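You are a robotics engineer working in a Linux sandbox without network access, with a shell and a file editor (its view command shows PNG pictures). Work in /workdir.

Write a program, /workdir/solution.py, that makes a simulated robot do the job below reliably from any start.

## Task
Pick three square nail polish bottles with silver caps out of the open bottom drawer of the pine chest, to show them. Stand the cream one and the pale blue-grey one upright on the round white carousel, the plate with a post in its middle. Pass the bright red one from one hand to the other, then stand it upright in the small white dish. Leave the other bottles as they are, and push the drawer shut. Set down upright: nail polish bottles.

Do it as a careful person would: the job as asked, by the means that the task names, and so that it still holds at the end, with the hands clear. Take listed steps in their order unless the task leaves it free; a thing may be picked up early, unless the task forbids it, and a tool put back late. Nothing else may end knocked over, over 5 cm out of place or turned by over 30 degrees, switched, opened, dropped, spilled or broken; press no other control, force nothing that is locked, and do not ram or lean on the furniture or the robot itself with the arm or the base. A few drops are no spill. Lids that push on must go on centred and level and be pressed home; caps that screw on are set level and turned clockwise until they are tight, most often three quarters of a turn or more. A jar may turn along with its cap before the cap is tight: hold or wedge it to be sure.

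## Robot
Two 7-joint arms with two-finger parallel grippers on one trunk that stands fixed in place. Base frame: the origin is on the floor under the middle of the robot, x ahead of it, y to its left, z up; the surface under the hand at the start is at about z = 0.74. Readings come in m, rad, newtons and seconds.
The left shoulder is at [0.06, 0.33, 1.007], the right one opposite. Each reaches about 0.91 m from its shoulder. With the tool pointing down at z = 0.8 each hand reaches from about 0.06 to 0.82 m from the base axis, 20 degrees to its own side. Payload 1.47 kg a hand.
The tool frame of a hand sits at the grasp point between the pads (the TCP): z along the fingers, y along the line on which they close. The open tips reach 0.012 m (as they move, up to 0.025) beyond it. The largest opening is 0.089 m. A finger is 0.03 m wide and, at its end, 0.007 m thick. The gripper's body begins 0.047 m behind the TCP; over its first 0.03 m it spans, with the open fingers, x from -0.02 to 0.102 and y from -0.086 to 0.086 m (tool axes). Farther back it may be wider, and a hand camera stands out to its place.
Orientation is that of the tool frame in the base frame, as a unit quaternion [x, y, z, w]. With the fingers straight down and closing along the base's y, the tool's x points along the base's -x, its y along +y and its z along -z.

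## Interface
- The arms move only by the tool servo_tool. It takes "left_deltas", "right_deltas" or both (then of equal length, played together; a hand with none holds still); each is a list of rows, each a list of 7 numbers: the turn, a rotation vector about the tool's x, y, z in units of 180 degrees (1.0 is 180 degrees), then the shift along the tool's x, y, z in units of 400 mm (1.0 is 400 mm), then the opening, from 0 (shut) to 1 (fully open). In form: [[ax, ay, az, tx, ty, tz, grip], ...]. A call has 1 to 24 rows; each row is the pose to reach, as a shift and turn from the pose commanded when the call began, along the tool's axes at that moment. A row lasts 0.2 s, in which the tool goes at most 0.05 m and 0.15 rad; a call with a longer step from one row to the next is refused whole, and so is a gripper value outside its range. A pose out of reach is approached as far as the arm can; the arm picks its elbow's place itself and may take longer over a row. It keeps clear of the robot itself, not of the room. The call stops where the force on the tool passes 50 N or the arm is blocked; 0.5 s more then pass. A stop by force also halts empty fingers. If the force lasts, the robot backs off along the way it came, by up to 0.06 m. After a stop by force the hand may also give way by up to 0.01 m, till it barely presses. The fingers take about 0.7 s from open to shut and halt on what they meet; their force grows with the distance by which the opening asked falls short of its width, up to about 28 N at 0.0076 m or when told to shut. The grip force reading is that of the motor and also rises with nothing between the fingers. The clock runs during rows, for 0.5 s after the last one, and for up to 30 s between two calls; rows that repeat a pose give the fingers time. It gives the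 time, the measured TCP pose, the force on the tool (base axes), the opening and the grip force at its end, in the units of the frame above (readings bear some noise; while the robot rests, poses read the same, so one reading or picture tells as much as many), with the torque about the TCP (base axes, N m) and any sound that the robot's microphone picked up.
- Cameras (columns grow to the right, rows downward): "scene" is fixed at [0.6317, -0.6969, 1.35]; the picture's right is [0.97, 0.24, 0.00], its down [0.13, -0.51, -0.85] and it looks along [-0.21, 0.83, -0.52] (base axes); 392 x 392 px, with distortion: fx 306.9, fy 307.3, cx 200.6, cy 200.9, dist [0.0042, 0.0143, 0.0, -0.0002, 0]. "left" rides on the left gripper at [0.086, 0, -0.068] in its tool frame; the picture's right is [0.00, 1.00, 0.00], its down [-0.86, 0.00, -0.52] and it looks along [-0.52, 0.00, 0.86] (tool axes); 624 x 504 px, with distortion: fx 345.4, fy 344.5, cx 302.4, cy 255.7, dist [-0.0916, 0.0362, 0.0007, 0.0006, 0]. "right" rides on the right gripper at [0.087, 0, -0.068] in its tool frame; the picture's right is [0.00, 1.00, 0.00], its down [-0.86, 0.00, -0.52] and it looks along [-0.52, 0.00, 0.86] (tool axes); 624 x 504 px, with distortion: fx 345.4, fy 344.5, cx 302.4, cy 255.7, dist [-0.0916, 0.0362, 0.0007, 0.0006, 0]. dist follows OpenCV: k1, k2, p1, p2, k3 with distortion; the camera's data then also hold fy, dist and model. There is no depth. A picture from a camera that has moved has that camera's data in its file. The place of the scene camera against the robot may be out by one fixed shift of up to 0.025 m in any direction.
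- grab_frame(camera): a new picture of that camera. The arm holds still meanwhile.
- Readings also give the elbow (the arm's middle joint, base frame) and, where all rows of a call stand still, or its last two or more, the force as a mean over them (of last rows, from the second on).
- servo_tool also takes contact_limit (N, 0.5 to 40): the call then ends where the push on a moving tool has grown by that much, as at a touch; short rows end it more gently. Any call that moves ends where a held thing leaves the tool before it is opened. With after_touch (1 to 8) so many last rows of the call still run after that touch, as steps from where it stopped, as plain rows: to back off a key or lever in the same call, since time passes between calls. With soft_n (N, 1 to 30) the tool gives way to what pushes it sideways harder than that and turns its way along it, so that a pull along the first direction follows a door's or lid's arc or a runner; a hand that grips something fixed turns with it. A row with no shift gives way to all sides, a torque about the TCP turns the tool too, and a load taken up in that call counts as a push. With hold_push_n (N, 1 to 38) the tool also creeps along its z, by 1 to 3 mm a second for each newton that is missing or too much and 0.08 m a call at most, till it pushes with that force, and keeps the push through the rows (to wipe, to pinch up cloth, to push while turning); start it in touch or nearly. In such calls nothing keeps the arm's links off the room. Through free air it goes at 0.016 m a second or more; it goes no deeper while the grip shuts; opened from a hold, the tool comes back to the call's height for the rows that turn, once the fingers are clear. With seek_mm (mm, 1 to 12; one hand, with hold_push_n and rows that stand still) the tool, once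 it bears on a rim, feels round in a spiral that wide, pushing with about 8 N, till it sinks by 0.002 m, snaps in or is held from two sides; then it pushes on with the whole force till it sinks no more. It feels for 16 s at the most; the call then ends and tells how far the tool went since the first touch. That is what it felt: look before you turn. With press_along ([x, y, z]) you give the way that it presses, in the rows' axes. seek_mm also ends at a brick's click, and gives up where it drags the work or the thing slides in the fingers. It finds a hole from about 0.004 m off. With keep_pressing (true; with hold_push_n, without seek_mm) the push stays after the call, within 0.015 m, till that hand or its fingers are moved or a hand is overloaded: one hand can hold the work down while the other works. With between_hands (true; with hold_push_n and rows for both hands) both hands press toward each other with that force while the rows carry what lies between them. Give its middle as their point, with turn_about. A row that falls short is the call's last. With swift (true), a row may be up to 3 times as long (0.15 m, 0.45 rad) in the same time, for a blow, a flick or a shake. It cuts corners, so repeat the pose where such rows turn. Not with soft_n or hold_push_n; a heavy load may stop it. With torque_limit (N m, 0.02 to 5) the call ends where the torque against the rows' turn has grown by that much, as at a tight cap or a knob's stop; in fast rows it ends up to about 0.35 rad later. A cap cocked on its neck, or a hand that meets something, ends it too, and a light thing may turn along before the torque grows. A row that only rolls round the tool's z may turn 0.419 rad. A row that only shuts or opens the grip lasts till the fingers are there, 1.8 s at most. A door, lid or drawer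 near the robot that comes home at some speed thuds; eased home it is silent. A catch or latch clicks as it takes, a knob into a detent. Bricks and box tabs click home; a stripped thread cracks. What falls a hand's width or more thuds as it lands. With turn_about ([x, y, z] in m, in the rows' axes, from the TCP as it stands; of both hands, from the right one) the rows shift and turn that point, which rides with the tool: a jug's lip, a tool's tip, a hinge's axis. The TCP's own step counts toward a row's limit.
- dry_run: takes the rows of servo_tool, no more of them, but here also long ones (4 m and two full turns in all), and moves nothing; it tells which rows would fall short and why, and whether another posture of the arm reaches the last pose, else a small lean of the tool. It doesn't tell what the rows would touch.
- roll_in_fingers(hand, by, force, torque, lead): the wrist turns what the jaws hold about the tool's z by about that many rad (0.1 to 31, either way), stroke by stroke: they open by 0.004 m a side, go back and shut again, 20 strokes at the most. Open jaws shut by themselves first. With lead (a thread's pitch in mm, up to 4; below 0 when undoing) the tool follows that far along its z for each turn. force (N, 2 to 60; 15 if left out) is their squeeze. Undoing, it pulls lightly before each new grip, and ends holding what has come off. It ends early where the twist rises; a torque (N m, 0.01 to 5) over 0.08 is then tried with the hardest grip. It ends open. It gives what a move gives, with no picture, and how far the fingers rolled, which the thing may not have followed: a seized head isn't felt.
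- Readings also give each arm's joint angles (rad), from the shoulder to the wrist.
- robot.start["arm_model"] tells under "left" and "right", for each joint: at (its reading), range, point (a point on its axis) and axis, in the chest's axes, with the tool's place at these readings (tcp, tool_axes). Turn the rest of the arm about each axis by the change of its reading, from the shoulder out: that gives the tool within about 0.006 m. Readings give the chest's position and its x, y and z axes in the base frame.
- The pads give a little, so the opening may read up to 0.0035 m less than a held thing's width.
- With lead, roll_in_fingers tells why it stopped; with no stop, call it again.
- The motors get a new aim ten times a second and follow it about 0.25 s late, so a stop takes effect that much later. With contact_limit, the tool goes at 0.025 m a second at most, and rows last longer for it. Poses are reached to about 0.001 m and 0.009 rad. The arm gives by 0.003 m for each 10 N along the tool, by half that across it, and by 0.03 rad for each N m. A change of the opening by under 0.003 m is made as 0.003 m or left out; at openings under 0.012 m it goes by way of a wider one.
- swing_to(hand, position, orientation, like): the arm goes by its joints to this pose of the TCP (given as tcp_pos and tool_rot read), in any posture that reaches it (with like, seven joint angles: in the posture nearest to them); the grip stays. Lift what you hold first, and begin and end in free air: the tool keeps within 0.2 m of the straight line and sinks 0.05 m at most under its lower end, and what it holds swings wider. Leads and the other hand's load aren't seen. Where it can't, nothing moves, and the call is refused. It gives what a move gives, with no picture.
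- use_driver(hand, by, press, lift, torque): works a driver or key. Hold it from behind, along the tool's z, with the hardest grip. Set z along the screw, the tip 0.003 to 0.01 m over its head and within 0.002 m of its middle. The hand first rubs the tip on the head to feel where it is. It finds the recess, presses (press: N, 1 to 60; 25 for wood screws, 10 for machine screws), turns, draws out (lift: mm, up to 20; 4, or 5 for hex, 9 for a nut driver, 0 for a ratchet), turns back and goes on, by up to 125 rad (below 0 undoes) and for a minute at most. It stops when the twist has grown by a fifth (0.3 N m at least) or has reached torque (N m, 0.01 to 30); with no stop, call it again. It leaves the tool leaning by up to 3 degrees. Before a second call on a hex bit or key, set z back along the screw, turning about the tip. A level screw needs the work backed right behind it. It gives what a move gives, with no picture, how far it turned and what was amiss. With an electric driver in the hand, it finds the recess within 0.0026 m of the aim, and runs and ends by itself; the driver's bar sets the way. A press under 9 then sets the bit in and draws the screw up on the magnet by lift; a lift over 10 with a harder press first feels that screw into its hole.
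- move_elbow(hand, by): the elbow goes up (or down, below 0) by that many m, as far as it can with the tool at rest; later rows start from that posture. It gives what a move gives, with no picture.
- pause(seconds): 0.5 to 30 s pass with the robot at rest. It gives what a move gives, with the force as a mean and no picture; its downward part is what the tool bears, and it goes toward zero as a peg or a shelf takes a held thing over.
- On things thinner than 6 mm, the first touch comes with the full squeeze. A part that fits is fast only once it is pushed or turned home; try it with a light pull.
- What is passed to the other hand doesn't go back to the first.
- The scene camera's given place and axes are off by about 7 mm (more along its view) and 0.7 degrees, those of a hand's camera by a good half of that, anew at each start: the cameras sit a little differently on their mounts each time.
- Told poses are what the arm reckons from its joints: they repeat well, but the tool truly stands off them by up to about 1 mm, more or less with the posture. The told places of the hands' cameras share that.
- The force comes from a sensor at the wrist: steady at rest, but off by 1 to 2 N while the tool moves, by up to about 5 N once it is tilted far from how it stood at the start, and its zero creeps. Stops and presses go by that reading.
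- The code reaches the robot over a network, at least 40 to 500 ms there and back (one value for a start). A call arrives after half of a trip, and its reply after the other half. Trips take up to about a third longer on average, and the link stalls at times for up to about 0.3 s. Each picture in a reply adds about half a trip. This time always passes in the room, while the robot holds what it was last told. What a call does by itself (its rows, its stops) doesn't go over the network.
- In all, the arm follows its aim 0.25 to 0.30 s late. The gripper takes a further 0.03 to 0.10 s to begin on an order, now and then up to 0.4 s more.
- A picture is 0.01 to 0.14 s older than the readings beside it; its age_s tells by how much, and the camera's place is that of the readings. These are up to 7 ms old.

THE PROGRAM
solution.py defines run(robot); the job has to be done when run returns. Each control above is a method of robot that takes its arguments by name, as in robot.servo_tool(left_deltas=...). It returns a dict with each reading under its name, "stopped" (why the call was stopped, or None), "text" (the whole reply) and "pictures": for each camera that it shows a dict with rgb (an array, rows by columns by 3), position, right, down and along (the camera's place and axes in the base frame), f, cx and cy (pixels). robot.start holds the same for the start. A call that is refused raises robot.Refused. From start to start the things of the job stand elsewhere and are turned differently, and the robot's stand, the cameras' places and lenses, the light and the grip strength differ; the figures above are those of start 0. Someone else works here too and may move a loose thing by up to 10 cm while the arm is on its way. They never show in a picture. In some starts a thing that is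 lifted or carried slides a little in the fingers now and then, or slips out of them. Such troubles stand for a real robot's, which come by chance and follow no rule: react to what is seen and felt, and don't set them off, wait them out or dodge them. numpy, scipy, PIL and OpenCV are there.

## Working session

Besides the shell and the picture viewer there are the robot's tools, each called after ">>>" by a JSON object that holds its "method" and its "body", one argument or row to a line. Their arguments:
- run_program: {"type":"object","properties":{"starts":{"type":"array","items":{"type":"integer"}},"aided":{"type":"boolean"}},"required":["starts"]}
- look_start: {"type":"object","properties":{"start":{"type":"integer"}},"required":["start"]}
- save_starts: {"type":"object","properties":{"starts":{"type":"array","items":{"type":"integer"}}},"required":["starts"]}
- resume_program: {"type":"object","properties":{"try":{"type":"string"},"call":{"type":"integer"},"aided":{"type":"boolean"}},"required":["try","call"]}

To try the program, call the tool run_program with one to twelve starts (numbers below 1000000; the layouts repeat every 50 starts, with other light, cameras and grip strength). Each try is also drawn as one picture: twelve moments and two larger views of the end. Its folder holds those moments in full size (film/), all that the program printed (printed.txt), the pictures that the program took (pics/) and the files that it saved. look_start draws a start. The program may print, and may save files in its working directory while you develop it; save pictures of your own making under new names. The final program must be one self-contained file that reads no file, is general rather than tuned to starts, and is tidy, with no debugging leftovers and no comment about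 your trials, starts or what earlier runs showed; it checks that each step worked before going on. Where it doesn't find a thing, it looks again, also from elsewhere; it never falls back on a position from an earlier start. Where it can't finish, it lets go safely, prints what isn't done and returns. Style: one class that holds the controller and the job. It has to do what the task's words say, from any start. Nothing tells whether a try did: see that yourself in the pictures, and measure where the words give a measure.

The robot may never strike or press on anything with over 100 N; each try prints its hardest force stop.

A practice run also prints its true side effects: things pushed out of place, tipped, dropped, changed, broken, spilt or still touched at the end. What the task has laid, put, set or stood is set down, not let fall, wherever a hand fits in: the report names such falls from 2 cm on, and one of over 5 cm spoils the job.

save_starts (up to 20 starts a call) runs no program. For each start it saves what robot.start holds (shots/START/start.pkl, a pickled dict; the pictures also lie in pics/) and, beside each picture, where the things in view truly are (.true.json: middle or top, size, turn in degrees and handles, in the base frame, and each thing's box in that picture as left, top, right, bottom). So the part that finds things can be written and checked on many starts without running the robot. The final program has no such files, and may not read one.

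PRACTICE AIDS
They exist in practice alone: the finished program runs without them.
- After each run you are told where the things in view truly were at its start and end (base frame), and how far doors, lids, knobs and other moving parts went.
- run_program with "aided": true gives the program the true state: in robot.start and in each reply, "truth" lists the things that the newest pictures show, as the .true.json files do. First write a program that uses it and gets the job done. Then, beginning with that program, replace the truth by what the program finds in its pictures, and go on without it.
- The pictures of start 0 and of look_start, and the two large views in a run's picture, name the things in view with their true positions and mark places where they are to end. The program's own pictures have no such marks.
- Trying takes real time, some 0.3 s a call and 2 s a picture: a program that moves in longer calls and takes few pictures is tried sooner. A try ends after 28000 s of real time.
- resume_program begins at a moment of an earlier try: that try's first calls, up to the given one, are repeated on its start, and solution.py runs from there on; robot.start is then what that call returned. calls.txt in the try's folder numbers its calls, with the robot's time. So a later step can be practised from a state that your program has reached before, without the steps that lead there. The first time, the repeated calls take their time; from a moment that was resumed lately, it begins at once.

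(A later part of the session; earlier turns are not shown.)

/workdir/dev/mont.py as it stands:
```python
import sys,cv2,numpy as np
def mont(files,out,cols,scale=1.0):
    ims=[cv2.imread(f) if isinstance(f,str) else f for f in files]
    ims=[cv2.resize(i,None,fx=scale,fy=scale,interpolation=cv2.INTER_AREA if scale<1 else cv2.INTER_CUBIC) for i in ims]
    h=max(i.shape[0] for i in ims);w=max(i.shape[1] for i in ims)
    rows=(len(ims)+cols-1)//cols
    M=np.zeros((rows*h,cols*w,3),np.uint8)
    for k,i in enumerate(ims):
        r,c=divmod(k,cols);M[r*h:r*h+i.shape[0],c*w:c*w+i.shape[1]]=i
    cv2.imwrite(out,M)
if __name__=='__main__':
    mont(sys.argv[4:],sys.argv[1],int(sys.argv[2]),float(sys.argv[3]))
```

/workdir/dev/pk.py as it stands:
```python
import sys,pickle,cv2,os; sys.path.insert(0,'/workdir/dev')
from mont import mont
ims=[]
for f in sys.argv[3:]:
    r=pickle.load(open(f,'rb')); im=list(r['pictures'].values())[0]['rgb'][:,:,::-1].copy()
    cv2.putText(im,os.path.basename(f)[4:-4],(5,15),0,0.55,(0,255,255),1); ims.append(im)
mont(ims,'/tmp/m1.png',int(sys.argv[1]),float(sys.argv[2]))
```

>>> {"method": "run_program", "body": {
  "starts": [0,1,2,3,4,5,6,7,10,14,18,19],
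  "aided": true
}}

```text
start 0: the program ran to its end; ended at 223 s after 118 calls; force stops 0; side effects: none; picture: runs/010_start0/film.png
truly, at the start (base frame, m): nail polish bottle middle [0.766, 0.074, 0.827], turned -78.0 degrees; polish carousel top [0.41, 0.15, 0.758], turned -90.0 degrees; nail polish bottle middle [0.802, 0.066, 0.828], turned -84.0 degrees; nail polish bottle middle [0.789, 0.025, 0.828], turned -90.0 degrees; trinket dish middle [0.352, -0.157, 0.752], turned 10.0 degrees; bottom drawer middle [0.743, -0.048, 0.831], slid to 0.253 (shut 0.0, open 0.27); carousel plate middle [0.41, 0.15, 0.767], turned to -0.0 degrees (shut 0.0, open 360.0); brush cap middle [0.617, -0.079, 0.84], turned -94.0 degrees; brush cap middle [0.62, -0.035, 0.84], turned -94.0 degrees; brush cap middle [0.625, 0.044, 0.84], turned -94.0 degrees; brush cap middle [0.645, -0.071, 0.84], turned -94.0 degrees; brush cap middle [0.645, -0.162, 0.836], turned -60.0 degrees; brush cap middle [0.623, 0.011, 0.84], turned -94.0 degrees; brush cap middle [0.646, -0.043, 0.84], turned -94.0 degrees; nail polish bottle middle [0.617, -0.079, 0.826], turned -94.0 degrees; brush cap middle [0.652, 0.075, 0.84], turned -94.0 degrees
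truly, at the end (base frame, m): nail polish bottle middle [0.357, 0.145, 0.784], turned -18.0 degrees; polish carousel top [0.41, 0.15, 0.758], turned -90.0 degrees; nail polish bottle middle [0.423, 0.106, 0.785], turned -24.0 degrees; nail polish bottle middle [0.351, -0.156, 0.774], turned -180.0 degrees; trinket dish middle [0.352, -0.157, 0.752], turned 10.0 degrees; bottom drawer middle [0.996, -0.048, 0.831], slid to -0.0 (shut 0.0, open 0.27); brush cap middle [0.357, 0.145, 0.8], turned -18.0 degrees; brush cap middle [0.351, -0.156, 0.791], turned -180.0 degrees; brush cap middle [0.423, 0.106, 0.801], turned -24.0 degrees; carousel plate middle [0.41, 0.15, 0.767], turned to 0.1 degrees (shut 0.0, open 360.0); swatch plate middle [0.55, 0.24, 0.745], turned -90.0 degrees; practice nail middle [0.56, -0.3, 0.753], turned -90.0 degrees; practice nail middle [0.56, -0.36, 0.753], turned -90.0 degrees; practice nail middle [0.56, -0.42, 0.753], turned -90.0 degrees; buffing block middle [0.63, 0.24, 0.752], turned -86.0 degrees; brush cap middle [0.67, -0.295, 0.78], turned -90.0 degrees
truly, parts that move: bottom drawer slides from 0 (shut) to 270 (open) mm: 253 at the start, -0 to 253 on the way, -0 at the end; carousel plate turns from 0 (shut) to 360 (open) degrees: -0 at the start, -0.2 to 0.2 on the way, 0.1 at the end

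start 1: the program ran to its end; ended at 194 s after 122 calls; force stops 0; side effects: none; picture: runs/010_start1/film.png
truly, at the start (base frame, m): nail polish bottle middle [0.766, 0.174, 0.827], turned -78.0 degrees; polish carousel top [0.41, 0.25, 0.758], turned -90.0 degrees; nail polish bottle middle [0.802, 0.166, 0.828], turned -84.0 degrees; nail polish bottle middle [0.789, 0.125, 0.828], turned -90.0 degrees; trinket dish middle [0.344, 0.052, 0.752], turned -76.0 degrees; bottom drawer middle [0.743, 0.052, 0.831], slid to 0.253 (shut 0.0, open 0.27); brush cap middle [0.617, 0.021, 0.84], turned -94.0 degrees; brush cap middle [0.62, 0.065, 0.84], turned -94.0 degrees; brush cap middle [0.645, -0.062, 0.836], turned -60.0 degrees; brush cap middle [0.645, 0.029, 0.84], turned -94.0 degrees; nail polish bottle middle [0.617, 0.021, 0.826], turned -94.0 degrees; brush cap middle [0.646, 0.057, 0.84], turned -94.0 degrees; brush cap middle [0.623, 0.111, 0.84], turned -94.0 degrees; nail polish bottle middle [0.62, 0.065, 0.826], turned -94.0 degrees; brush cap middle [0.648, 0.085, 0.84], turned -94.0 degrees; nail polish bottle middle [0.645, 0.029, 0.826], turned -94.0 degrees
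truly, at the end (base frame, m): nail polish bottle middle [0.363, 0.244, 0.784], turned -18.0 degrees; nail polish bottle middle [0.43, 0.208, 0.785], turned -24.0 degrees; nail polish bottle middle [0.344, 0.048, 0.774], turned -160.0 degrees; trinket dish middle [0.344, 0.052, 0.752], turned -76.0 degrees; bottom drawer middle [0.996, 0.052, 0.831], slid to 0.0 (shut 0.0, open 0.27); brush cap middle [0.363, 0.244, 0.8], turned -18.0 degrees; brush cap middle [0.43, 0.208, 0.801], turned -24.0 degrees; carousel plate middle [0.41, 0.25, 0.767], turned to 0.6 degrees (shut 0.0, open 360.0); brush cap middle [0.344, 0.048, 0.791], turned -160.0 degrees; practice nail middle [0.56, -0.26, 0.753], turned -90.0 degrees; practice nail middle [0.56, -0.2, 0.753], turned -90.0 degrees; swatch plate middle [0.55, 0.34, 0.745], turned -90.0 degrees; practice nail middle [0.56, -0.32, 0.753], turned -90.0 degrees; brush cap middle [0.67, -0.195, 0.78], turned -90.0 degrees; foam pad middle [0.56, -0.45, 0.75]; buffing block middle [0.63, 0.34, 0.752], turned -86.0 degrees
truly, parts that move: bottom drawer slides from 0 (shut) to 270 (open) mm: 253 at the start, -0 to 253 on the way, 0 at the end; carousel plate turns from 0 (shut) to 360 (open) degrees: -0 at the start, -0 to 0.9 on the way, 0.6 at the end

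start 2: the program ran to its end; ended at 201 s after 118 calls; force stops 0; side effects: none; picture: runs/010_start2/film.png
truly, at the start (base frame, m): nail polish bottle middle [0.716, 0.124, 0.827], turned -78.0 degrees; polish carousel top [0.36, 0.2, 0.758], turned -90.0 degrees; nail polish bottle middle [0.752, 0.116, 0.828], turned -84.0 degrees; nail polish bottle middle [0.739, 0.075, 0.828], turned -90.0 degrees; trinket dish middle [0.335, 0.029, 0.752], turned 34.0 degrees; bottom drawer middle [0.693, 0.002, 0.831], slid to 0.253 (shut 0.0, open 0.27); brush cap middle [0.567, -0.029, 0.84], turned -94.0 degrees; brush cap middle [0.595, -0.112, 0.836], turned -60.0 degrees; brush cap middle [0.595, -0.021, 0.84], turned -94.0 degrees; brush cap middle [0.57, 0.015, 0.84], turned -94.0 degrees; nail polish bottle middle [0.567, -0.029, 0.826], turned -94.0 degrees; nail polish bottle middle [0.595, -0.112, 0.823], turned -60.0 degrees; brush cap middle [0.596, 0.007, 0.84], turned -94.0 degrees; brush cap middle [0.631, -0.069, 0.833], turned -120.0 degrees; brush cap middle [0.639, -0.044, 0.833], turned -50.0 degrees; nail polish bottle middle [0.595, -0.021, 0.826], turned -94.0 degrees
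truly, at the end (base frame, m): nail polish bottle middle [0.311, 0.19, 0.784], turned -18.0 degrees; polish carousel top [0.36, 0.2, 0.758], turned -89.0 degrees; nail polish bottle middle [0.376, 0.153, 0.785], turned -24.0 degrees; nail polish bottle middle [0.336, 0.027, 0.774], turned -160.0 degrees; trinket dish middle [0.335, 0.029, 0.752], turned 34.0 degrees; bottom drawer middle [0.946, 0.002, 0.831], slid to 0.0 (shut 0.0, open 0.27); brush cap middle [0.311, 0.19, 0.8], turned -18.0 degrees; brush cap middle [0.376, 0.153, 0.801], turned -24.0 degrees; carousel plate middle [0.36, 0.2, 0.767], turned to 1.4 degrees (shut 0.0, open 360.0); brush cap middle [0.336, 0.027, 0.791], turned -160.0 degrees; swatch plate middle [0.5, 0.29, 0.745], turned -90.0 degrees; practice nail middle [0.51, -0.25, 0.753], turned -90.0 degrees; practice nail middle [0.51, -0.31, 0.753], turned -90.0 degrees; practice nail middle [0.51, -0.37, 0.753], turned -90.0 degrees; brush cap middle [0.62, -0.245, 0.78], turned -90.0 degrees; buffing block middle [0.58, 0.29, 0.752], turned -86.0 degrees
truly, parts that move: bottom drawer slides from 0 (shut) to 270 (open) mm: 253 at the start, -0 to 253 on the way, 0 at the end; carousel plate turns from 0 (shut) to 360 (open) degrees: -0 at the start, -0 to 1.4 on the way, 1.4 at the end

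start 3: the program ran to its end; ended at 193 s after 118 calls; force stops 0; side effects: none; picture: runs/010_start3/film.png
truly, at the start (base frame, m): nail polish bottle middle [0.716, 0.124, 0.827], turned -78.0 degrees; polish carousel top [0.36, 0.2, 0.758], turned -90.0 degrees; nail polish bottle middle [0.752, 0.116, 0.828], turned -84.0 degrees; nail polish bottle middle [0.739, 0.075, 0.828], turned -90.0 degrees; trinket dish middle [0.342, -0.075, 0.752], turned 175.0 degrees; bottom drawer middle [0.693, 0.002, 0.831], slid to 0.253 (shut 0.0, open 0.27); brush cap middle [0.567, -0.029, 0.84], turned -94.0 degrees; brush cap middle [0.57, 0.015, 0.84], turned -94.0 degrees; brush cap middle [0.595, -0.112, 0.836], turned -60.0 degrees; brush cap middle [0.575, 0.094, 0.84], turned -94.0 degrees; brush cap middle [0.595, -0.021, 0.84], turned -94.0 degrees; carousel plate middle [0.36, 0.2, 0.767], turned to -0.0 degrees (shut 0.0, open 360.0); brush cap middle [0.602, 0.125, 0.84], turned -94.0 degrees; brush cap middle [0.596, 0.007, 0.84], turned -94.0 degrees; nail polish bottle middle [0.567, -0.029, 0.826], turned -94.0 degrees; brush cap middle [0.573, 0.061, 0.84], turned -94.0 degrees
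truly, at the end (base frame, m): nail polish bottle middle [0.309, 0.185, 0.784], turned -18.0 degrees; nail polish bottle middle [0.377, 0.152, 0.785], turned -24.0 degrees; nail polish bottle middle [0.341, -0.073, 0.774], turned -170.0 degrees; trinket dish middle [0.342, -0.075, 0.752], turned 175.0 degrees; bottom drawer middle [0.946, 0.002, 0.831], slid to 0.0 (shut 0.0, open 0.27); brush cap middle [0.309, 0.185, 0.8], turned -18.0 degrees; brush cap middle [0.377, 0.152, 0.801], turned -24.0 degrees; carousel plate middle [0.36, 0.2, 0.767], turned to 1.0 degrees (shut 0.0, open 360.0); brush cap middle [0.341, -0.073, 0.791], turned -170.0 degrees; swatch plate middle [0.5, 0.29, 0.745], turned -90.0 degrees; practice nail middle [0.51, -0.25, 0.753], turned -90.0 degrees; practice nail middle [0.51, -0.31, 0.753], turned -90.0 degrees; practice nail middle [0.51, -0.37, 0.753], turned -90.0 degrees; brush cap middle [0.62, -0.245, 0.78], turned -90.0 degrees; buffing block middle [0.58, 0.29, 0.752], turned -86.0 degrees; top coat bottle middle [0.62, -0.245, 0.765], turned -90.0 degrees
truly, parts that move: bottom drawer slides from 0 (shut) to 270 (open) mm: 253 at the start, -0 to 253 on the way, 0 at the end; carousel plate turns from 0 (shut) to 360 (open) degrees: -0 at the start, -0 to 1 on the way, 1 at the end

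start 4: the program ran to its end; ended at 207 s after 118 calls; force stops 0; side effects: none; picture: runs/010_start4/film.png
truly, at the start (base frame, m): nail polish bottle middle [0.716, 0.024, 0.827], turned -78.0 degrees; polish carousel top [0.36, 0.1, 0.758], turned -90.0 degrees; nail polish bottle middle [0.752, 0.016, 0.828], turned -84.0 degrees; nail polish bottle middle [0.739, -0.025, 0.828], turned -90.0 degrees; trinket dish middle [0.342, -0.138, 0.752], turned 15.0 degrees; bottom drawer middle [0.693, -0.098, 0.831], slid to 0.253 (shut 0.0, open 0.27); brush cap middle [0.567, -0.129, 0.84], turned -94.0 degrees; brush cap middle [0.57, -0.085, 0.84], turned -94.0 degrees; brush cap middle [0.595, -0.121, 0.84], turned -94.0 degrees; brush cap middle [0.573, -0.039, 0.84], turned -94.0 degrees; carousel plate middle [0.36, 0.1, 0.767], turned to -0.0 degrees (shut 0.0, open 360.0); brush cap middle [0.596, -0.093, 0.84], turned -94.0 degrees; brush cap middle [0.595, -0.212, 0.836], turned -60.0 degrees; brush cap middle [0.598, -0.065, 0.84], turned -94.0 degrees; nail polish bottle middle [0.567, -0.129, 0.826], turned -94.0 degrees; brush cap middle [0.575, -0.006, 0.84], turned -94.0 degrees
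truly, at the end (base frame, m): nail polish bottle middle [0.311, 0.092, 0.784], turned -18.0 degrees; polish carousel top [0.36, 0.1, 0.758], turned -88.0 degrees; nail polish bottle middle [0.377, 0.056, 0.785], turned -24.0 degrees; nail polish bottle middle [0.341, -0.138, 0.774], turned -180.0 degrees; trinket dish middle [0.342, -0.138, 0.752], turned 15.0 degrees; bottom drawer middle [0.946, -0.098, 0.831], slid to 0.0 (shut 0.0, open 0.27); brush cap middle [0.341, -0.138, 0.791], turned -180.0 degrees; brush cap middle [0.311, 0.092, 0.8], turned -18.0 degrees; brush cap middle [0.377, 0.056, 0.801], turned -24.0 degrees; carousel plate middle [0.36, 0.1, 0.767], turned to 2.1 degrees (shut 0.0, open 360.0); swatch plate middle [0.5, 0.19, 0.745], turned -90.0 degrees; practice nail middle [0.51, -0.35, 0.753], turned -90.0 degrees; practice nail middle [0.51, -0.41, 0.753], turned -90.0 degrees; buffing block middle [0.58, 0.19, 0.752], turned -86.0 degrees; brush cap middle [0.62, -0.345, 0.78], turned -90.0 degrees; practice nail middle [0.51, -0.47, 0.753], turned -90.0 degrees
truly, parts that move: bottom drawer slides from 0 (shut) to 270 (open) mm: 253 at the start, -0 to 253 on the way, 0 at the end; carousel plate turns from 0 (shut) to 360 (open) degrees: -0 at the start, -0 to 2.2 on the way, 2.1 at the end

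start 5: the program ran to its end; ended at 189 s after 118 calls; force stops 0; side effects: none; picture: runs/010_start5/film.png
truly, at the start (base frame, m): nail polish bottle middle [0.766, 0.174, 0.827], turned -78.0 degrees; polish carousel top [0.41, 0.25, 0.758], turned -90.0 degrees; nail polish bottle middle [0.802, 0.166, 0.828], turned -84.0 degrees; nail polish bottle middle [0.789, 0.125, 0.828], turned -90.0 degrees; trinket dish middle [0.375, 0.002, 0.752], turned -16.0 degrees; bottom drawer middle [0.743, 0.052, 0.831], slid to 0.253 (shut 0.0, open 0.27); brush cap middle [0.617, 0.021, 0.84], turned -94.0 degrees; brush cap middle [0.62, 0.065, 0.84], turned -94.0 degrees; brush cap middle [0.645, -0.062, 0.836], turned -60.0 degrees; brush cap middle [0.645, 0.029, 0.84], turned -94.0 degrees; nail polish bottle middle [0.617, 0.021, 0.826], turned -94.0 degrees; brush cap middle [0.646, 0.057, 0.84], turned -94.0 degrees; brush cap middle [0.623, 0.111, 0.84], turned -94.0 degrees; carousel plate middle [0.41, 0.25, 0.767], turned to -0.0 degrees (shut 0.0, open 360.0); brush cap middle [0.648, 0.085, 0.84], turned -94.0 degrees; nail polish bottle middle [0.62, 0.065, 0.826], turned -94.0 degrees
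truly, at the end (base frame, m): nail polish bottle middle [0.362, 0.241, 0.784], turned -18.0 degrees; nail polish bottle middle [0.427, 0.203, 0.785], turned -24.0 degrees; nail polish bottle middle [0.374, 0.005, 0.774], turned -160.0 degrees; trinket dish middle [0.375, 0.002, 0.752], turned -16.0 degrees; bottom drawer middle [0.996, 0.052, 0.831], slid to 0.0 (shut 0.0, open 0.27); brush cap middle [0.362, 0.241, 0.8], turned -18.0 degrees; brush cap middle [0.427, 0.203, 0.801], turned -24.0 degrees; carousel plate middle [0.41, 0.25, 0.767], turned to 0.4 degrees (shut 0.0, open 360.0); brush cap middle [0.374, 0.005, 0.791], turned -160.0 degrees; practice nail middle [0.56, -0.26, 0.753], turned -90.0 degrees; practice nail middle [0.56, -0.2, 0.753], turned -90.0 degrees; practice nail middle [0.56, -0.32, 0.753], turned -90.0 degrees; swatch plate middle [0.55, 0.34, 0.745], turned -90.0 degrees; brush cap middle [0.67, -0.195, 0.78], turned -90.0 degrees; foam pad middle [0.56, -0.45, 0.75]; buffing block middle [0.63, 0.34, 0.752], turned -86.0 degrees
truly, parts that move: bottom drawer slides from 0 (shut) to 270 (open) mm: 253 at the start, -0 to 253 on the way, 0 at the end; carousel plate turns from 0 (shut) to 360 (open) degrees: -0 at the start, -0 to 0.9 on the way, 0.4 at the end

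start 6: the program ran to its end; ended at 191 s after 120 calls; force stops 0; side effects: none; picture: runs/010_start6/film.png
truly, at the start (base frame, m): nail polish bottle middle [0.716, 0.124, 0.827], turned -78.0 degrees; polish carousel top [0.36, 0.2, 0.758], turned -90.0 degrees; nail polish bottle middle [0.752, 0.116, 0.828], turned -84.0 degrees; nail polish bottle middle [0.739, 0.075, 0.828], turned -90.0 degrees; trinket dish middle [0.416, -0.047, 0.752], turned -5.0 degrees; bottom drawer middle [0.693, 0.002, 0.831], slid to 0.253 (shut 0.0, open 0.27); carousel plate middle [0.36, 0.2, 0.767], turned to -0.0 degrees (shut 0.0, open 360.0); brush cap middle [0.567, -0.029, 0.84], turned -94.0 degrees; brush cap middle [0.595, -0.112, 0.836], turned -60.0 degrees; brush cap middle [0.575, 0.094, 0.84], turned -94.0 degrees; brush cap middle [0.602, 0.125, 0.84], turned -94.0 degrees; brush cap middle [0.57, 0.015, 0.84], turned -94.0 degrees; brush cap middle [0.595, -0.021, 0.84], turned -94.0 degrees; nail polish bottle middle [0.567, -0.029, 0.826], turned -94.0 degrees; brush cap middle [0.573, 0.061, 0.84], turned -94.0 degrees; brush cap middle [0.596, 0.007, 0.84], turned -94.0 degrees
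truly, at the end (base frame, m): nail polish bottle middle [0.312, 0.196, 0.784], turned -17.0 degrees; nail polish bottle middle [0.379, 0.16, 0.785], turned -24.0 degrees; nail polish bottle middle [0.413, -0.043, 0.774], turned 160.0 degrees; trinket dish middle [0.416, -0.047, 0.752], turned -5.0 degrees; bottom drawer middle [0.946, 0.002, 0.831], slid to 0.0 (shut 0.0, open 0.27); brush cap middle [0.312, 0.196, 0.8], turned -17.0 degrees; brush cap middle [0.379, 0.16, 0.801], turned -24.0 degrees; carousel plate middle [0.36, 0.2, 0.767], turned to 1.2 degrees (shut 0.0, open 360.0); brush cap middle [0.413, -0.043, 0.791], turned 160.0 degrees; swatch plate middle [0.5, 0.29, 0.745], turned -90.0 degrees; practice nail middle [0.51, -0.25, 0.753], turned -90.0 degrees; practice nail middle [0.51, -0.31, 0.753], turned -90.0 degrees; practice nail middle [0.51, -0.37, 0.753], turned -90.0 degrees; brush cap middle [0.62, -0.245, 0.78], turned -90.0 degrees; buffing block middle [0.58, 0.29, 0.752], turned -86.0 degrees; top coat bottle middle [0.62, -0.245, 0.765], turned -90.0 degrees
truly, parts that move: bottom drawer slides from 0 (shut) to 270 (open) mm: 253 at the start, -0 to 253 on the way, 0 at the end; carousel plate turns from 0 (shut) to 360 (open) degrees: -0 at the start, -0 to 1.2 on the way, 1.2 at the end

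start 7: the program ran to its end; ended at 199 s after 118 calls; force stops 0; side effects: none; picture: runs/010_start7/film.png
truly, at the start (base frame, m): nail polish bottle middle [0.716, 0.124, 0.827], turned -78.0 degrees; polish carousel top [0.36, 0.2, 0.758], turned -90.0 degrees; nail polish bottle middle [0.752, 0.116, 0.828], turned -84.0 degrees; nail polish bottle middle [0.739, 0.075, 0.828], turned -90.0 degrees; trinket dish middle [0.339, -0.314, 0.752], turned 43.0 degrees; bottom drawer middle [0.693, 0.002, 0.831], slid to 0.253 (shut 0.0, open 0.27); brush cap middle [0.567, -0.029, 0.84], turned -94.0 degrees; brush cap middle [0.595, -0.112, 0.836], turned -60.0 degrees; carousel plate middle [0.36, 0.2, 0.767], turned to -0.0 degrees (shut 0.0, open 360.0); brush cap middle [0.575, 0.094, 0.84], turned -94.0 degrees; brush cap middle [0.57, 0.015, 0.84], turned -94.0 degrees; brush cap middle [0.595, -0.021, 0.84], turned -94.0 degrees; brush cap middle [0.573, 0.061, 0.84], turned -94.0 degrees; brush cap middle [0.602, 0.125, 0.84], turned -94.0 degrees; nail polish bottle middle [0.567, -0.029, 0.826], turned -94.0 degrees; brush cap middle [0.596, 0.007, 0.84], turned -94.0 degrees
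truly, at the end (base frame, m): nail polish bottle middle [0.312, 0.194, 0.784], turned -17.0 degrees; nail polish bottle middle [0.377, 0.156, 0.785], turned -24.0 degrees; nail polish bottle middle [0.34, -0.314, 0.774], turned 150.0 degrees; trinket dish middle [0.339, -0.314, 0.752], turned 43.0 degrees; bottom drawer middle [0.946, 0.002, 0.831], slid to 0.0 (shut 0.0, open 0.27); brush cap middle [0.312, 0.194, 0.8], turned -17.0 degrees; brush cap middle [0.34, -0.314, 0.791], turned 150.0 degrees; brush cap middle [0.377, 0.156, 0.801], turned -24.0 degrees; carousel plate middle [0.36, 0.2, 0.767], turned to 0.8 degrees (shut 0.0, open 360.0); swatch plate middle [0.5, 0.29, 0.745], turned -90.0 degrees; practice nail middle [0.51, -0.25, 0.753], turned -90.0 degrees; practice nail middle [0.51, -0.31, 0.753], turned -90.0 degrees; practice nail middle [0.51, -0.37, 0.753], turned -90.0 degrees; brush cap middle [0.62, -0.245, 0.78], turned -90.0 degrees; buffing block middle [0.58, 0.29, 0.752], turned -86.0 degrees; top coat bottle middle [0.62, -0.245, 0.765], turned -90.0 degrees
truly, parts that move: bottom drawer slides from 0 (shut) to 270 (open) mm: 253 at the start, -0 to 253 on the way, 0 at the end; carousel plate turns from 0 (shut) to 360 (open) degrees: -0 at the start, -0 to 0.9 on the way, 0.8 at the end

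start 10: the program ran to its end; ended at 237 s after 123 calls; force stops 0; side effects: none; picture: runs/010_start10/film.png
truly, at the start (base frame, m): nail polish bottle middle [0.716, 0.174, 0.827], turned -78.0 degrees; polish carousel top [0.36, 0.25, 0.758], turned -90.0 degrees; nail polish bottle middle [0.752, 0.166, 0.828], turned -84.0 degrees; nail polish bottle middle [0.739, 0.125, 0.828], turned -90.0 degrees; trinket dish middle [0.457, -0.027, 0.752], turned 155.0 degrees; bottom drawer middle [0.693, 0.052, 0.831], slid to 0.253 (shut 0.0, open 0.27); brush cap middle [0.595, -0.062, 0.836], turned -60.0 degrees; brush cap middle [0.567, 0.021, 0.84], turned -94.0 degrees; brush cap middle [0.595, 0.029, 0.84], turned -94.0 degrees; brush cap middle [0.57, 0.065, 0.84], turned -94.0 degrees; nail polish bottle middle [0.567, 0.021, 0.826], turned -94.0 degrees; nail polish bottle middle [0.595, -0.062, 0.823], turned -60.0 degrees; brush cap middle [0.596, 0.057, 0.84], turned -94.0 degrees; brush cap middle [0.631, -0.019, 0.833], turned -120.0 degrees; nail polish bottle middle [0.595, 0.029, 0.826], turned -94.0 degrees; nail polish bottle middle [0.57, 0.065, 0.826], turned -94.0 degrees
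truly, at the end (base frame, m): nail polish bottle middle [0.311, 0.242, 0.784], turned -17.0 degrees; polish carousel top [0.36, 0.25, 0.758], turned -89.0 degrees; nail polish bottle middle [0.376, 0.203, 0.785], turned -24.0 degrees; nail polish bottle middle [0.455, -0.032, 0.774], turned 130.0 degrees; trinket dish middle [0.457, -0.027, 0.752], turned 155.0 degrees; bottom drawer middle [0.946, 0.052, 0.831], slid to 0.0 (shut 0.0, open 0.27); brush cap middle [0.311, 0.242, 0.8], turned -17.0 degrees; brush cap middle [0.376, 0.203, 0.801], turned -24.0 degrees; carousel plate middle [0.36, 0.25, 0.767], turned to 1.1 degrees (shut 0.0, open 360.0); brush cap middle [0.455, -0.032, 0.791], turned 130.0 degrees; practice nail middle [0.51, -0.26, 0.753], turned -90.0 degrees; practice nail middle [0.51, -0.2, 0.753], turned -90.0 degrees; practice nail middle [0.51, -0.32, 0.753], turned -90.0 degrees; swatch plate middle [0.5, 0.34, 0.745], turned -90.0 degrees; brush cap middle [0.62, -0.195, 0.78], turned -90.0 degrees; buffing block middle [0.58, 0.34, 0.752], turned -86.0 degrees
truly, parts that move: bottom drawer slides from 0 (shut) to 270 (open) mm: 253 at the start, -0 to 253 on the way, 0 at the end; carousel plate turns from 0 (shut) to 360 (open) degrees: -0 at the start, -0 to 1.1 on the way, 1.1 at the end

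start 14: the program ran to its end; ended at 193 s after 118 calls; force stops 0; side effects: none; picture: runs/010_start14/film.png
truly, at the start (base frame, m): nail polish bottle middle [0.716, 0.225, 0.827], turned -78.0 degrees; polish carousel top [0.36, 0.3, 0.758], turned -90.0 degrees; nail polish bottle middle [0.752, 0.217, 0.828], turned -84.0 degrees; nail polish bottle middle [0.739, 0.175, 0.828], turned -90.0 degrees; trinket dish middle [0.249, -0.298, 0.752], turned 8.0 degrees; bottom drawer middle [0.693, 0.103, 0.831], slid to 0.253 (shut 0.0, open 0.27); brush cap middle [0.595, -0.012, 0.836], turned -60.0 degrees; brush cap middle [0.567, 0.071, 0.84], turned -94.0 degrees; brush cap middle [0.595, 0.079, 0.84], turned -94.0 degrees; brush cap middle [0.57, 0.115, 0.84], turned -94.0 degrees; brush cap middle [0.596, 0.107, 0.84], turned -94.0 degrees; brush cap middle [0.631, 0.031, 0.833], turned -120.0 degrees; nail polish bottle middle [0.567, 0.071, 0.826], turned -94.0 degrees; brush cap middle [0.639, 0.056, 0.833], turned -50.0 degrees; brush cap middle [0.642, 0.084, 0.843], turned -98.0 degrees; brush cap middle [0.598, 0.135, 0.84], turned -94.0 degrees
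truly, at the end (base frame, m): nail polish bottle middle [0.312, 0.289, 0.784], turned -18.0 degrees; nail polish bottle middle [0.378, 0.251, 0.785], turned -24.0 degrees; nail polish bottle middle [0.249, -0.295, 0.774], turned 160.0 degrees; trinket dish middle [0.249, -0.298, 0.752], turned 8.0 degrees; bottom drawer middle [0.946, 0.103, 0.831], slid to 0.0 (shut 0.0, open 0.27); brush cap middle [0.378, 0.251, 0.801], turned -24.0 degrees; brush cap middle [0.312, 0.289, 0.8], turned -18.0 degrees; brush cap middle [0.249, -0.295, 0.791], turned 160.0 degrees; carousel plate middle [0.36, 0.3, 0.767], turned to 0.0 degrees (shut 0.0, open 360.0); practice nail middle [0.51, -0.27, 0.753], turned -90.0 degrees; practice nail middle [0.51, -0.21, 0.753], turned -90.0 degrees; practice nail middle [0.51, -0.15, 0.753], turned -90.0 degrees; swatch plate middle [0.5, 0.39, 0.745], turned -90.0 degrees; foam pad middle [0.51, -0.4, 0.75]; brush cap middle [0.62, -0.145, 0.78], turned -90.0 degrees; remover pump head middle [0.51, -0.547, 0.842], slid to -0.0 (shut 0.0, open 0.012)
truly, parts that move: bottom drawer slides from 0 (shut) to 270 (open) mm: 253 at the start, -0 to 253 on the way, 0 at the end; carousel plate turns from 0 (shut) to 360 (open) degrees: -0 at the start, -0 to 0.4 on the way, 0 at the end; remover pump head slides from 0 (shut) to 12 (open) mm: -0 at the start, -0 to -0 on the way, -0 at the end

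start 18: the program ran to its end; ended at 188 s after 118 calls; force stops 0; side effects: none; picture: runs/010_start18/film.png
truly, at the start (base frame, m): nail polish bottle middle [0.716, 0.174, 0.827], turned -78.0 degrees; polish carousel top [0.36, 0.25, 0.758], turned -90.0 degrees; nail polish bottle middle [0.752, 0.166, 0.828], turned -84.0 degrees; nail polish bottle middle [0.739, 0.125, 0.828], turned -90.0 degrees; trinket dish middle [0.338, -0.106, 0.752], turned 49.0 degrees; bottom drawer middle [0.693, 0.052, 0.831], slid to 0.253 (shut 0.0, open 0.27); brush cap middle [0.567, 0.021, 0.84], turned -94.0 degrees; brush cap middle [0.595, -0.062, 0.836], turned -60.0 degrees; brush cap middle [0.57, 0.065, 0.84], turned -94.0 degrees; brush cap middle [0.595, 0.029, 0.84], turned -94.0 degrees; nail polish bottle middle [0.567, 0.021, 0.826], turned -94.0 degrees; brush cap middle [0.596, 0.057, 0.84], turned -94.0 degrees; brush cap middle [0.573, 0.111, 0.84], turned -94.0 degrees; nail polish bottle middle [0.57, 0.065, 0.826], turned -94.0 degrees; nail polish bottle middle [0.595, -0.062, 0.823], turned -60.0 degrees; brush cap middle [0.598, 0.085, 0.84], turned -94.0 degrees
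truly, at the end (base frame, m): nail polish bottle middle [0.311, 0.245, 0.784], turned -17.0 degrees; nail polish bottle middle [0.378, 0.208, 0.785], turned -24.0 degrees; nail polish bottle middle [0.336, -0.106, 0.774], turned -170.0 degrees; trinket dish middle [0.338, -0.106, 0.752], turned 49.0 degrees; bottom drawer middle [0.946, 0.052, 0.831], slid to 0.0 (shut 0.0, open 0.27); brush cap middle [0.311, 0.245, 0.8], turned -17.0 degrees; brush cap middle [0.378, 0.208, 0.801], turned -24.0 degrees; brush cap middle [0.336, -0.106, 0.791], turned -170.0 degrees; carousel plate middle [0.36, 0.25, 0.767], turned to 1.5 degrees (shut 0.0, open 360.0); practice nail middle [0.51, -0.26, 0.753], turned -90.0 degrees; practice nail middle [0.51, -0.2, 0.753], turned -90.0 degrees; swatch plate middle [0.5, 0.34, 0.745], turned -90.0 degrees; practice nail middle [0.51, -0.32, 0.753], turned -90.0 degrees; brush cap middle [0.62, -0.195, 0.78], turned -90.0 degrees; buffing block middle [0.58, 0.34, 0.752], turned -86.0 degrees; foam pad middle [0.51, -0.45, 0.75]
truly, parts that move: bottom drawer slides from 0 (shut) to 270 (open) mm: 253 at the start, -0 to 253 on the way, 0 at the end; carousel plate turns from 0 (shut) to 360 (open) degrees: -0 at the start, -0 to 1.5 on the way, 1.5 at the end

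start 19: the program ran to its end; ended at 203 s after 119 calls; force stops 0; side effects: none; picture: runs/010_start19/film.png
truly, at the start (base frame, m): nail polish bottle middle [0.766, 0.124, 0.827], turned -78.0 degrees; polish carousel top [0.41, 0.2, 0.758], turned -90.0 degrees; nail polish bottle middle [0.802, 0.116, 0.828], turned -84.0 degrees; nail polish bottle middle [0.789, 0.075, 0.828], turned -90.0 degrees; trinket dish middle [0.488, -0.086, 0.752], turned 66.0 degrees; bottom drawer middle [0.743, 0.002, 0.831], slid to 0.253 (shut 0.0, open 0.27); brush cap middle [0.617, -0.029, 0.84], turned -94.0 degrees; carousel plate middle [0.41, 0.2, 0.767], turned to -0.0 degrees (shut 0.0, open 360.0); brush cap middle [0.62, 0.015, 0.84], turned -94.0 degrees; brush cap middle [0.645, -0.112, 0.836], turned -60.0 degrees; brush cap middle [0.645, -0.021, 0.84], turned -94.0 degrees; brush cap middle [0.646, 0.007, 0.84], turned -94.0 degrees; brush cap middle [0.623, 0.061, 0.84], turned -94.0 degrees; brush cap middle [0.625, 0.094, 0.84], turned -94.0 degrees; nail polish bottle middle [0.617, -0.029, 0.826], turned -94.0 degrees; brush cap middle [0.648, 0.035, 0.84], turned -94.0 degrees
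truly, at the end (base frame, m): nail polish bottle middle [0.362, 0.194, 0.784], turned -18.0 degrees; polish carousel top [0.41, 0.2, 0.758], turned -89.0 degrees; nail polish bottle middle [0.429, 0.158, 0.785], turned -24.0 degrees; nail polish bottle middle [0.486, -0.081, 0.774], turned 140.0 degrees; trinket dish middle [0.488, -0.086, 0.752], turned 66.0 degrees; bottom drawer middle [0.996, 0.002, 0.831], slid to 0.0 (shut 0.0, open 0.27); brush cap middle [0.362, 0.194, 0.8], turned -18.0 degrees; brush cap middle [0.429, 0.158, 0.801], turned -24.0 degrees; carousel plate middle [0.41, 0.2, 0.767], turned to 1.0 degrees (shut 0.0, open 360.0); brush cap middle [0.486, -0.081, 0.791], turned 140.0 degrees; swatch plate middle [0.55, 0.29, 0.745], turned -90.0 degrees; practice nail middle [0.56, -0.25, 0.753], turned -90.0 degrees; practice nail middle [0.56, -0.31, 0.753], turned -90.0 degrees; practice nail middle [0.56, -0.37, 0.753], turned -90.0 degrees; brush cap middle [0.67, -0.245, 0.78], turned -90.0 degrees; buffing block middle [0.63, 0.29, 0.752], turned -86.0 degrees
truly, parts that move: bottom drawer slides from 0 (shut) to 270 (open) mm: 253 at the start, -0 to 253 on the way, 0 at the end; carousel plate turns from 0 (shut) to 360 (open) degrees: -0 at the start, -0 to 1.1 on the way, 1 at the end
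```

```bash
cd /workdir; for d in runs/010_*; do echo "== $d: $(cat $d/printed.txt | head -5)"; grep -h "ring" $d/log.txt | grep -v bring| awk '{printf "%s %s %s%s%s | ", $2,$3,$4,$5,$6}'; echo; grep -c thud $d/log.txt; grep -h "dry\|spot_collar None" $d/log.txt | cut -c1-150; done; python3 dev/tl.py runs/010_* | head -40
```

```text
== runs/010_start0: 
0.084 [(0.36, [-2.0,-5.0,0.0])] | 0.084 [(0.35, [5.0,-5.0,0.0])] | 0.0535 [(0.43, [0.0,1.0,0.0])] | 0.0535 [(0.69, [0.0,-2.0,0.0])] | 
0
== runs/010_start1: 
0.084 [(0.61, [-1.0,-1.0,0.0])] | 0.084 [(0.59, [1.0,-2.0,0.0])] | 0.0535 [(0.46, [-1.0,4.0,0.0])] | 0.0535 [(0.66, [-0.0,3.0,0.0])] | 
0
== runs/010_start10: 
0.084 [(0.35, [-2.0,0.0,0.0])] | 0.084 [(0.32, [3.0,-2.0,0.0])] | 0.0535 [(0.44, [1.0,5.0,0.0])] | 0.0535 [(0.67, [1.0,4.0,0.0])] | 
0
== runs/010_start14: 
0.084 [(0.43, [-3.0,2.0,0.0])] | 0.084 [(0.43, [-0.0,0.0,0.0])] | 0.0535 [(0.47, [0.0,1.0,0.0])] | 0.0535 [(0.64, [-0.0,-4.0,0.0])] | 
0
== runs/010_start18: 
0.084 [(0.4, [-4.0,-3.0,0.0])] | 0.084 [(0.38, [1.0,-4.0,0.0])] | 0.0535 [(0.46, [1.0,2.0,0.0])] | 0.0535 [(0.65, [2.0,-0.0,0.0])] | 
0
== runs/010_start19: 
0.084 [(0.4, [-4.0,-2.0,0.0])] | 0.084 [(0.47, [1.0,-4.0,0.0])] | 0.0535 [(0.42, [3.0,-3.0,0.0])] | 0.0535 [(0.67, [1.0,-5.0,0.0])] | 
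1
== runs/010_start2: 
0.084 [(0.37, [-4.0,-0.0,0.0])] | 0.084 [(0.34, [3.0,-1.0,0.0])] | 0.0535 [(0.43, [-2.0,3.0,0.0])] | 0.0535 [(0.7, [-1.0,1.0,0.0])] | 
0
== runs/010_start3: 
0.084 [(0.36, [-3.0,2.0,0.0])] | 0.084 [(0.29, [1.0,1.0,0.0])] | 0.0535 [(0.42, [-0.0,2.0,0.0])] | 0.0535 [(0.7, [0.0,-3.0,0.0])] | 
0
== runs/010_start4: 
0.084 [(0.38, [-4.0,-2.0,0.0])] | 0.084 [(0.32, [1.0,-2.0,0.0])] | 0.0535 [(0.45, [0.0,1.0,0.0])] | 0.0535 [(0.7, [1.0,-0.0,0.0])] | 
0
== runs/010_start5: 
0.084 [(0.36, [-4.0,1.0,0.0])] | 0.084 [(0.39, [3.0,-1.0,0.0])] | 0.0535 [(0.51, [-0.0,0.0,0.0])] | 0.0535 [(0.56, [2.0,-4.0,0.0])] | 
0
== runs/010_start6: 
0.084 [(0.34, [-5.0,-2.0,0.0])] | 0.084 [(0.3, [2.0,-4.0,0.0])] | 0.0535 [(0.42, [2.0,-2.0,0.0])] | 0.0535 [(0.59, [3.0,-3.0,0.0])] | 
0
== runs/010_start7: 
0.084 [(0.39, [-4.0,-3.0,0.0])] | 0.084 [(0.36, [2.0,-4.0,0.0])] | 0.0535 [(0.45, [-1.0,1.0,0.0])] | 0.0535 [(0.66, [-2.0,-1.0,0.0])] | 
0
runs/010_start0
runs/010_start1
runs/010_start10
runs/010_start14
runs/010_start18
runs/010_start19
runs/010_start2
runs/010_start3
runs/010_start4
runs/010_start5
runs/010_start6
runs/010_start7
```

```bash
cd /workdir; grep -h "shut_drawer" runs/010_start0/log.txt runs/010_start10/log.txt| cut -c1-170; for d in runs/010_*; do echo "$d $(grep -h 'likeness' $d/log.txt | awk '{printf "%.2f ", $2}') | $(grep wall_beside $d/log.txt | head -1 | grep -o '0\.0[0-9][0-9][0-9]') $(grep spot_chest $d/log.txt)"; done; cat dev/tl.py
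```

```text
187.2 shut_drawer l [0.4988, 0.0115, 1.0224] F [-0.3, -0.4, 0.2] w 0.0  q [-0.2, -0.2, 0.9, 2.3, -1.0, 0.5, -1.6] 
189.5 shut_drawer l [0.519, 0.0122, 0.9016] F [-0.5, -0.5, 0.0] w 0.0  q [-0.2, 0.2, 0.9, 2.2, -1.7, 0.7, -1.1] 
193.2 push/shut_drawer l [0.5499, 0.0121, 0.9013] F [-0.7, -0.5, 0.5] w 0.0 TOUCH q [-0.2, 0.3, 0.9, 2.2, -1.7, 0.7, -1.1] 
198.8 push/shut_drawer l [0.659, 0.0122, 0.9013] F [-11.9, 3.2, 2.0] w 0.0  q [-0.1, 0.6, 0.8, 1.8, -1.7, 0.7, -1.4] 
204.5 push/shut_drawer l [0.7776, 0.0123, 0.9011] F [-11.7, 1.9, 2.4] w 0.0  q [-0.0, 0.9, 0.7, 1.3, -1.7, 0.7, -1.7] 
206.1 push/shut_drawer l [0.7884, 0.0121, 0.9011] F [-12.1, 1.8, 2.5] w 0.0  q [0.0, 1.0, 0.7, 1.3, -1.6, 0.7, -1.7] 
211.2 push/shut_drawer l [0.8027, 0.0126, 0.9011] F [-3.0, -1.2, 1.2] w 0.0 TOUCH q [0.0, 1.0, 0.7, 1.2, -1.6, 0.7, -1.8] 
214.0 push/shut_drawer l [0.8027, 0.0126, 0.901] F [-4.6, 0.2, 1.5] w 0.0 TOUCH q [0.0, 1.0, 0.7, 1.2, -1.6, 0.7, -1.8] 
215.7 shut_drawer l [0.7635, 0.0162, 0.9008] F [-0.5, -0.4, -0.1] w 0.0  q [-0.0, 0.9, 0.7, 1.4, -1.7, 0.7, -1.6] 
217.8 shut_drawer l [0.7029, 0.0154, 0.9795] F [-0.8, -0.4, 0.3] w 0.0  q [-0.1, 0.6, 0.8, 1.7, -1.5, 0.7, -1.6] 
201.6 shut_drawer l [0.4555, 0.1142, 1.02] F [-0.1, -1.2, 0.3] w 0.0  q [0.0, -0.6, 0.6, 2.7, -0.6, 0.3, -2.0] 
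203.8 shut_drawer l [0.4748, 0.1153, 0.8989] F [-0.2, -1.2, 0.0] w 0.0  q [-0.9, -0.7, 1.4, 2.7, -0.8, -0.2, -1.6] 
207.1 push/shut_drawer l [0.4996, 0.1143, 0.8991] F [-0.3, -1.0, 0.0] w 0.0 TOUCH q [-1.0, -0.7, 1.4, 2.6, -0.8, -0.3, -1.6] 
212.9 push/shut_drawer l [0.6102, 0.1143, 0.8991] F [-10.8, 0.2, 0.3] w 0.0  q [-1.6, -0.6, 1.9, 2.3, -0.8, -0.3, -1.7] 
218.6 push/shut_drawer l [0.7268, 0.1143, 0.8995] F [-11.2, 0.4, -0.4] w 0.0  q [-2.3, -0.6, 2.5, 1.8, -0.8, -0.1, -1.9] 
220.1 push/shut_drawer l [0.7383, 0.1143, 0.8993] F [-11.4, -0.2, -0.2] w 0.0  q [-2.4, -0.6, 2.5, 1.8, -0.8, -0.0, -1.9] 
225.5 push/shut_drawer l [0.7527, 0.1143, 0.9011] F [-2.1, -1.0, 0.9] w 0.0 TOUCH q [-2.4, -0.7, 2.6, 1.7, -0.8, -0.0, -1.9] 
228.0 push/shut_drawer l [0.7526, 0.115, 0.9011] F [0.0, -0.8, -0.1] w 0.0 TOUCH q [-2.4, -0.7, 2.6, 1.7, -0.8, -0.0, -1.9] 
229.7 shut_drawer l [0.7134, 0.114, 0.9012] F [0.1, -1.2, 0.0] w 0.0  q [-2.2, -0.6, 2.4, 1.9, -0.8, -0.1, -1.8] 
231.8 shut_drawer l [0.6525, 0.1145, 0.981] F [0.0, -1.2, 0.4] w 0.0  q [-1.9, -0.3, 2.2, 2.1, -1.0, 0.1, -1.8] 
runs/010_start0 0.80 0.71 0.80 0.06 0.06 0.59 0.43 0.43  | 0.0271      spot_chest 0.256
runs/010_start1 0.87 0.77 0.77 0.82 0.21 0.48  | 0.0275      spot_chest 0.257
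runs/010_start10 0.88 0.81 0.78 0.66 0.45 0.47  | 0.0272      spot_chest 0.255
runs/010_start14 0.82 0.67 0.72 0.54 0.43 0.21  | 0.0276      spot_chest 0.255
runs/010_start18 0.90 0.72 0.69 0.63 0.49 0.43  | 0.0269      spot_chest 0.253
runs/010_start19 0.87 0.79 0.75 0.69 0.40 0.08 0.43  | 0.0270      spot_chest 0.256
runs/010_start2 0.83 0.83 0.75 0.66 0.37 0.07 0.35  | 0.0271      spot_chest 0.254
runs/010_start3 0.79 0.66 0.81 0.12 0.59 0.43 0.06 0.41  | 0.0277      spot_chest 0.254
runs/010_start4 0.82 0.73 0.74 0.69 0.44 0.40  | 0.0274      spot_chest 0.255
runs/010_start5 0.87 0.79 0.74 0.61 0.47 0.43  | 0.0269      spot_chest 0.255
runs/010_start6 0.79 0.81 0.79 0.08 0.77 0.39 0.07 0.41  | 0.0273      spot_chest 0.256
runs/010_start7 0.84 0.79 0.64 0.62 0.39 0.42  | 0.0274      spot_chest 0.255
import pickle,sys,numpy as np
from scipy.spatial.transform import Rotation as Rot
def events(d):
    tl=pickle.load(open(d+'/truthlog.pkl','rb')); out=[]
    big=lambda T:[t for t in T if t['name']=='nail polish bottle' and t['size'][0]>0.032]
    B=big(tl[0][2])[:3]; dish=[t for t in tl[0][2] if t['name']=='trinket dish'][0]
    cur=[np.array(t['centre']) for t in B+[dish]]; key=[('world',c,0) for c in cur]
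    for time,st,T in tl:
        C=big(T)
        for i in range(4):
            cand=C if i<3 else [t for t in T if t['name']=='trinket dish']
            if not cand: continue
            k=key[i]; pred=k[1] if k[0]=='world' else np.array(st[k[0]+'_tcp_pos'])+Rot.from_quat(st[k[0]+'_tool_rot']).apply(k[1])
            if i<3:
                cand=[t for t in cand[:3] if abs(t['size'][2]-B[i]['size'][2])<0.001 and not any(j!=i and np.linalg.norm(np.array(t['centre'])-cur[j])<0.004 for j in range(3))]
                if not cand: continue
            t=min(cand,key=lambda t:np.linalg.norm(t['centre']-pred)); c=np.array(t['centre'])
            n=('world',c,t['tilt'])
            for h in('left','right'):
                l=Rot.from_quat(st[h+'_tool_rot']).inv().apply(c-st[h+'_tcp_pos'])
                if i<3 and np.linalg.norm(l)<0.09 and st[h+'_finger_force']>5 and st[h+'_width']>0.01: n=(h,l,t['tilt']); break
            cur[i]=c
            if n[0]!=k[0] or np.linalg.norm(n[1]-k[1])>0.003 or abs(n[2]-k[2])>3:
                odd=n[0]==k[0] or (n[0]=='world' and st[k[0]+'_width']<0.01)
                out.append((odd,'%.1f'%time,'CBRD'[i],n[0],np.round(n[1]*1000,1),'tilt',n[2],'was',k[0],np.round(k[1]*1000,1))); key[i]=n
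    return out
if __name__=='__main__':
    for d in sys.argv[1:]:
        print(d)
        for e in events(d):
            if e[0] or len(sys.argv)==2: print('   ',*e[1:])
```

```bash
cd /workdir; python3 dev/pk.py 4 0.62 runs/010_start3/look*bring* runs/010_start3/look*hand_over_right* runs/010_start6/look*bring* runs/010_start3/look*hand_over_left* runs/010_start1/look*bring* runs/010_start1/look*hand_over_right*
```

```text
(no output)
```

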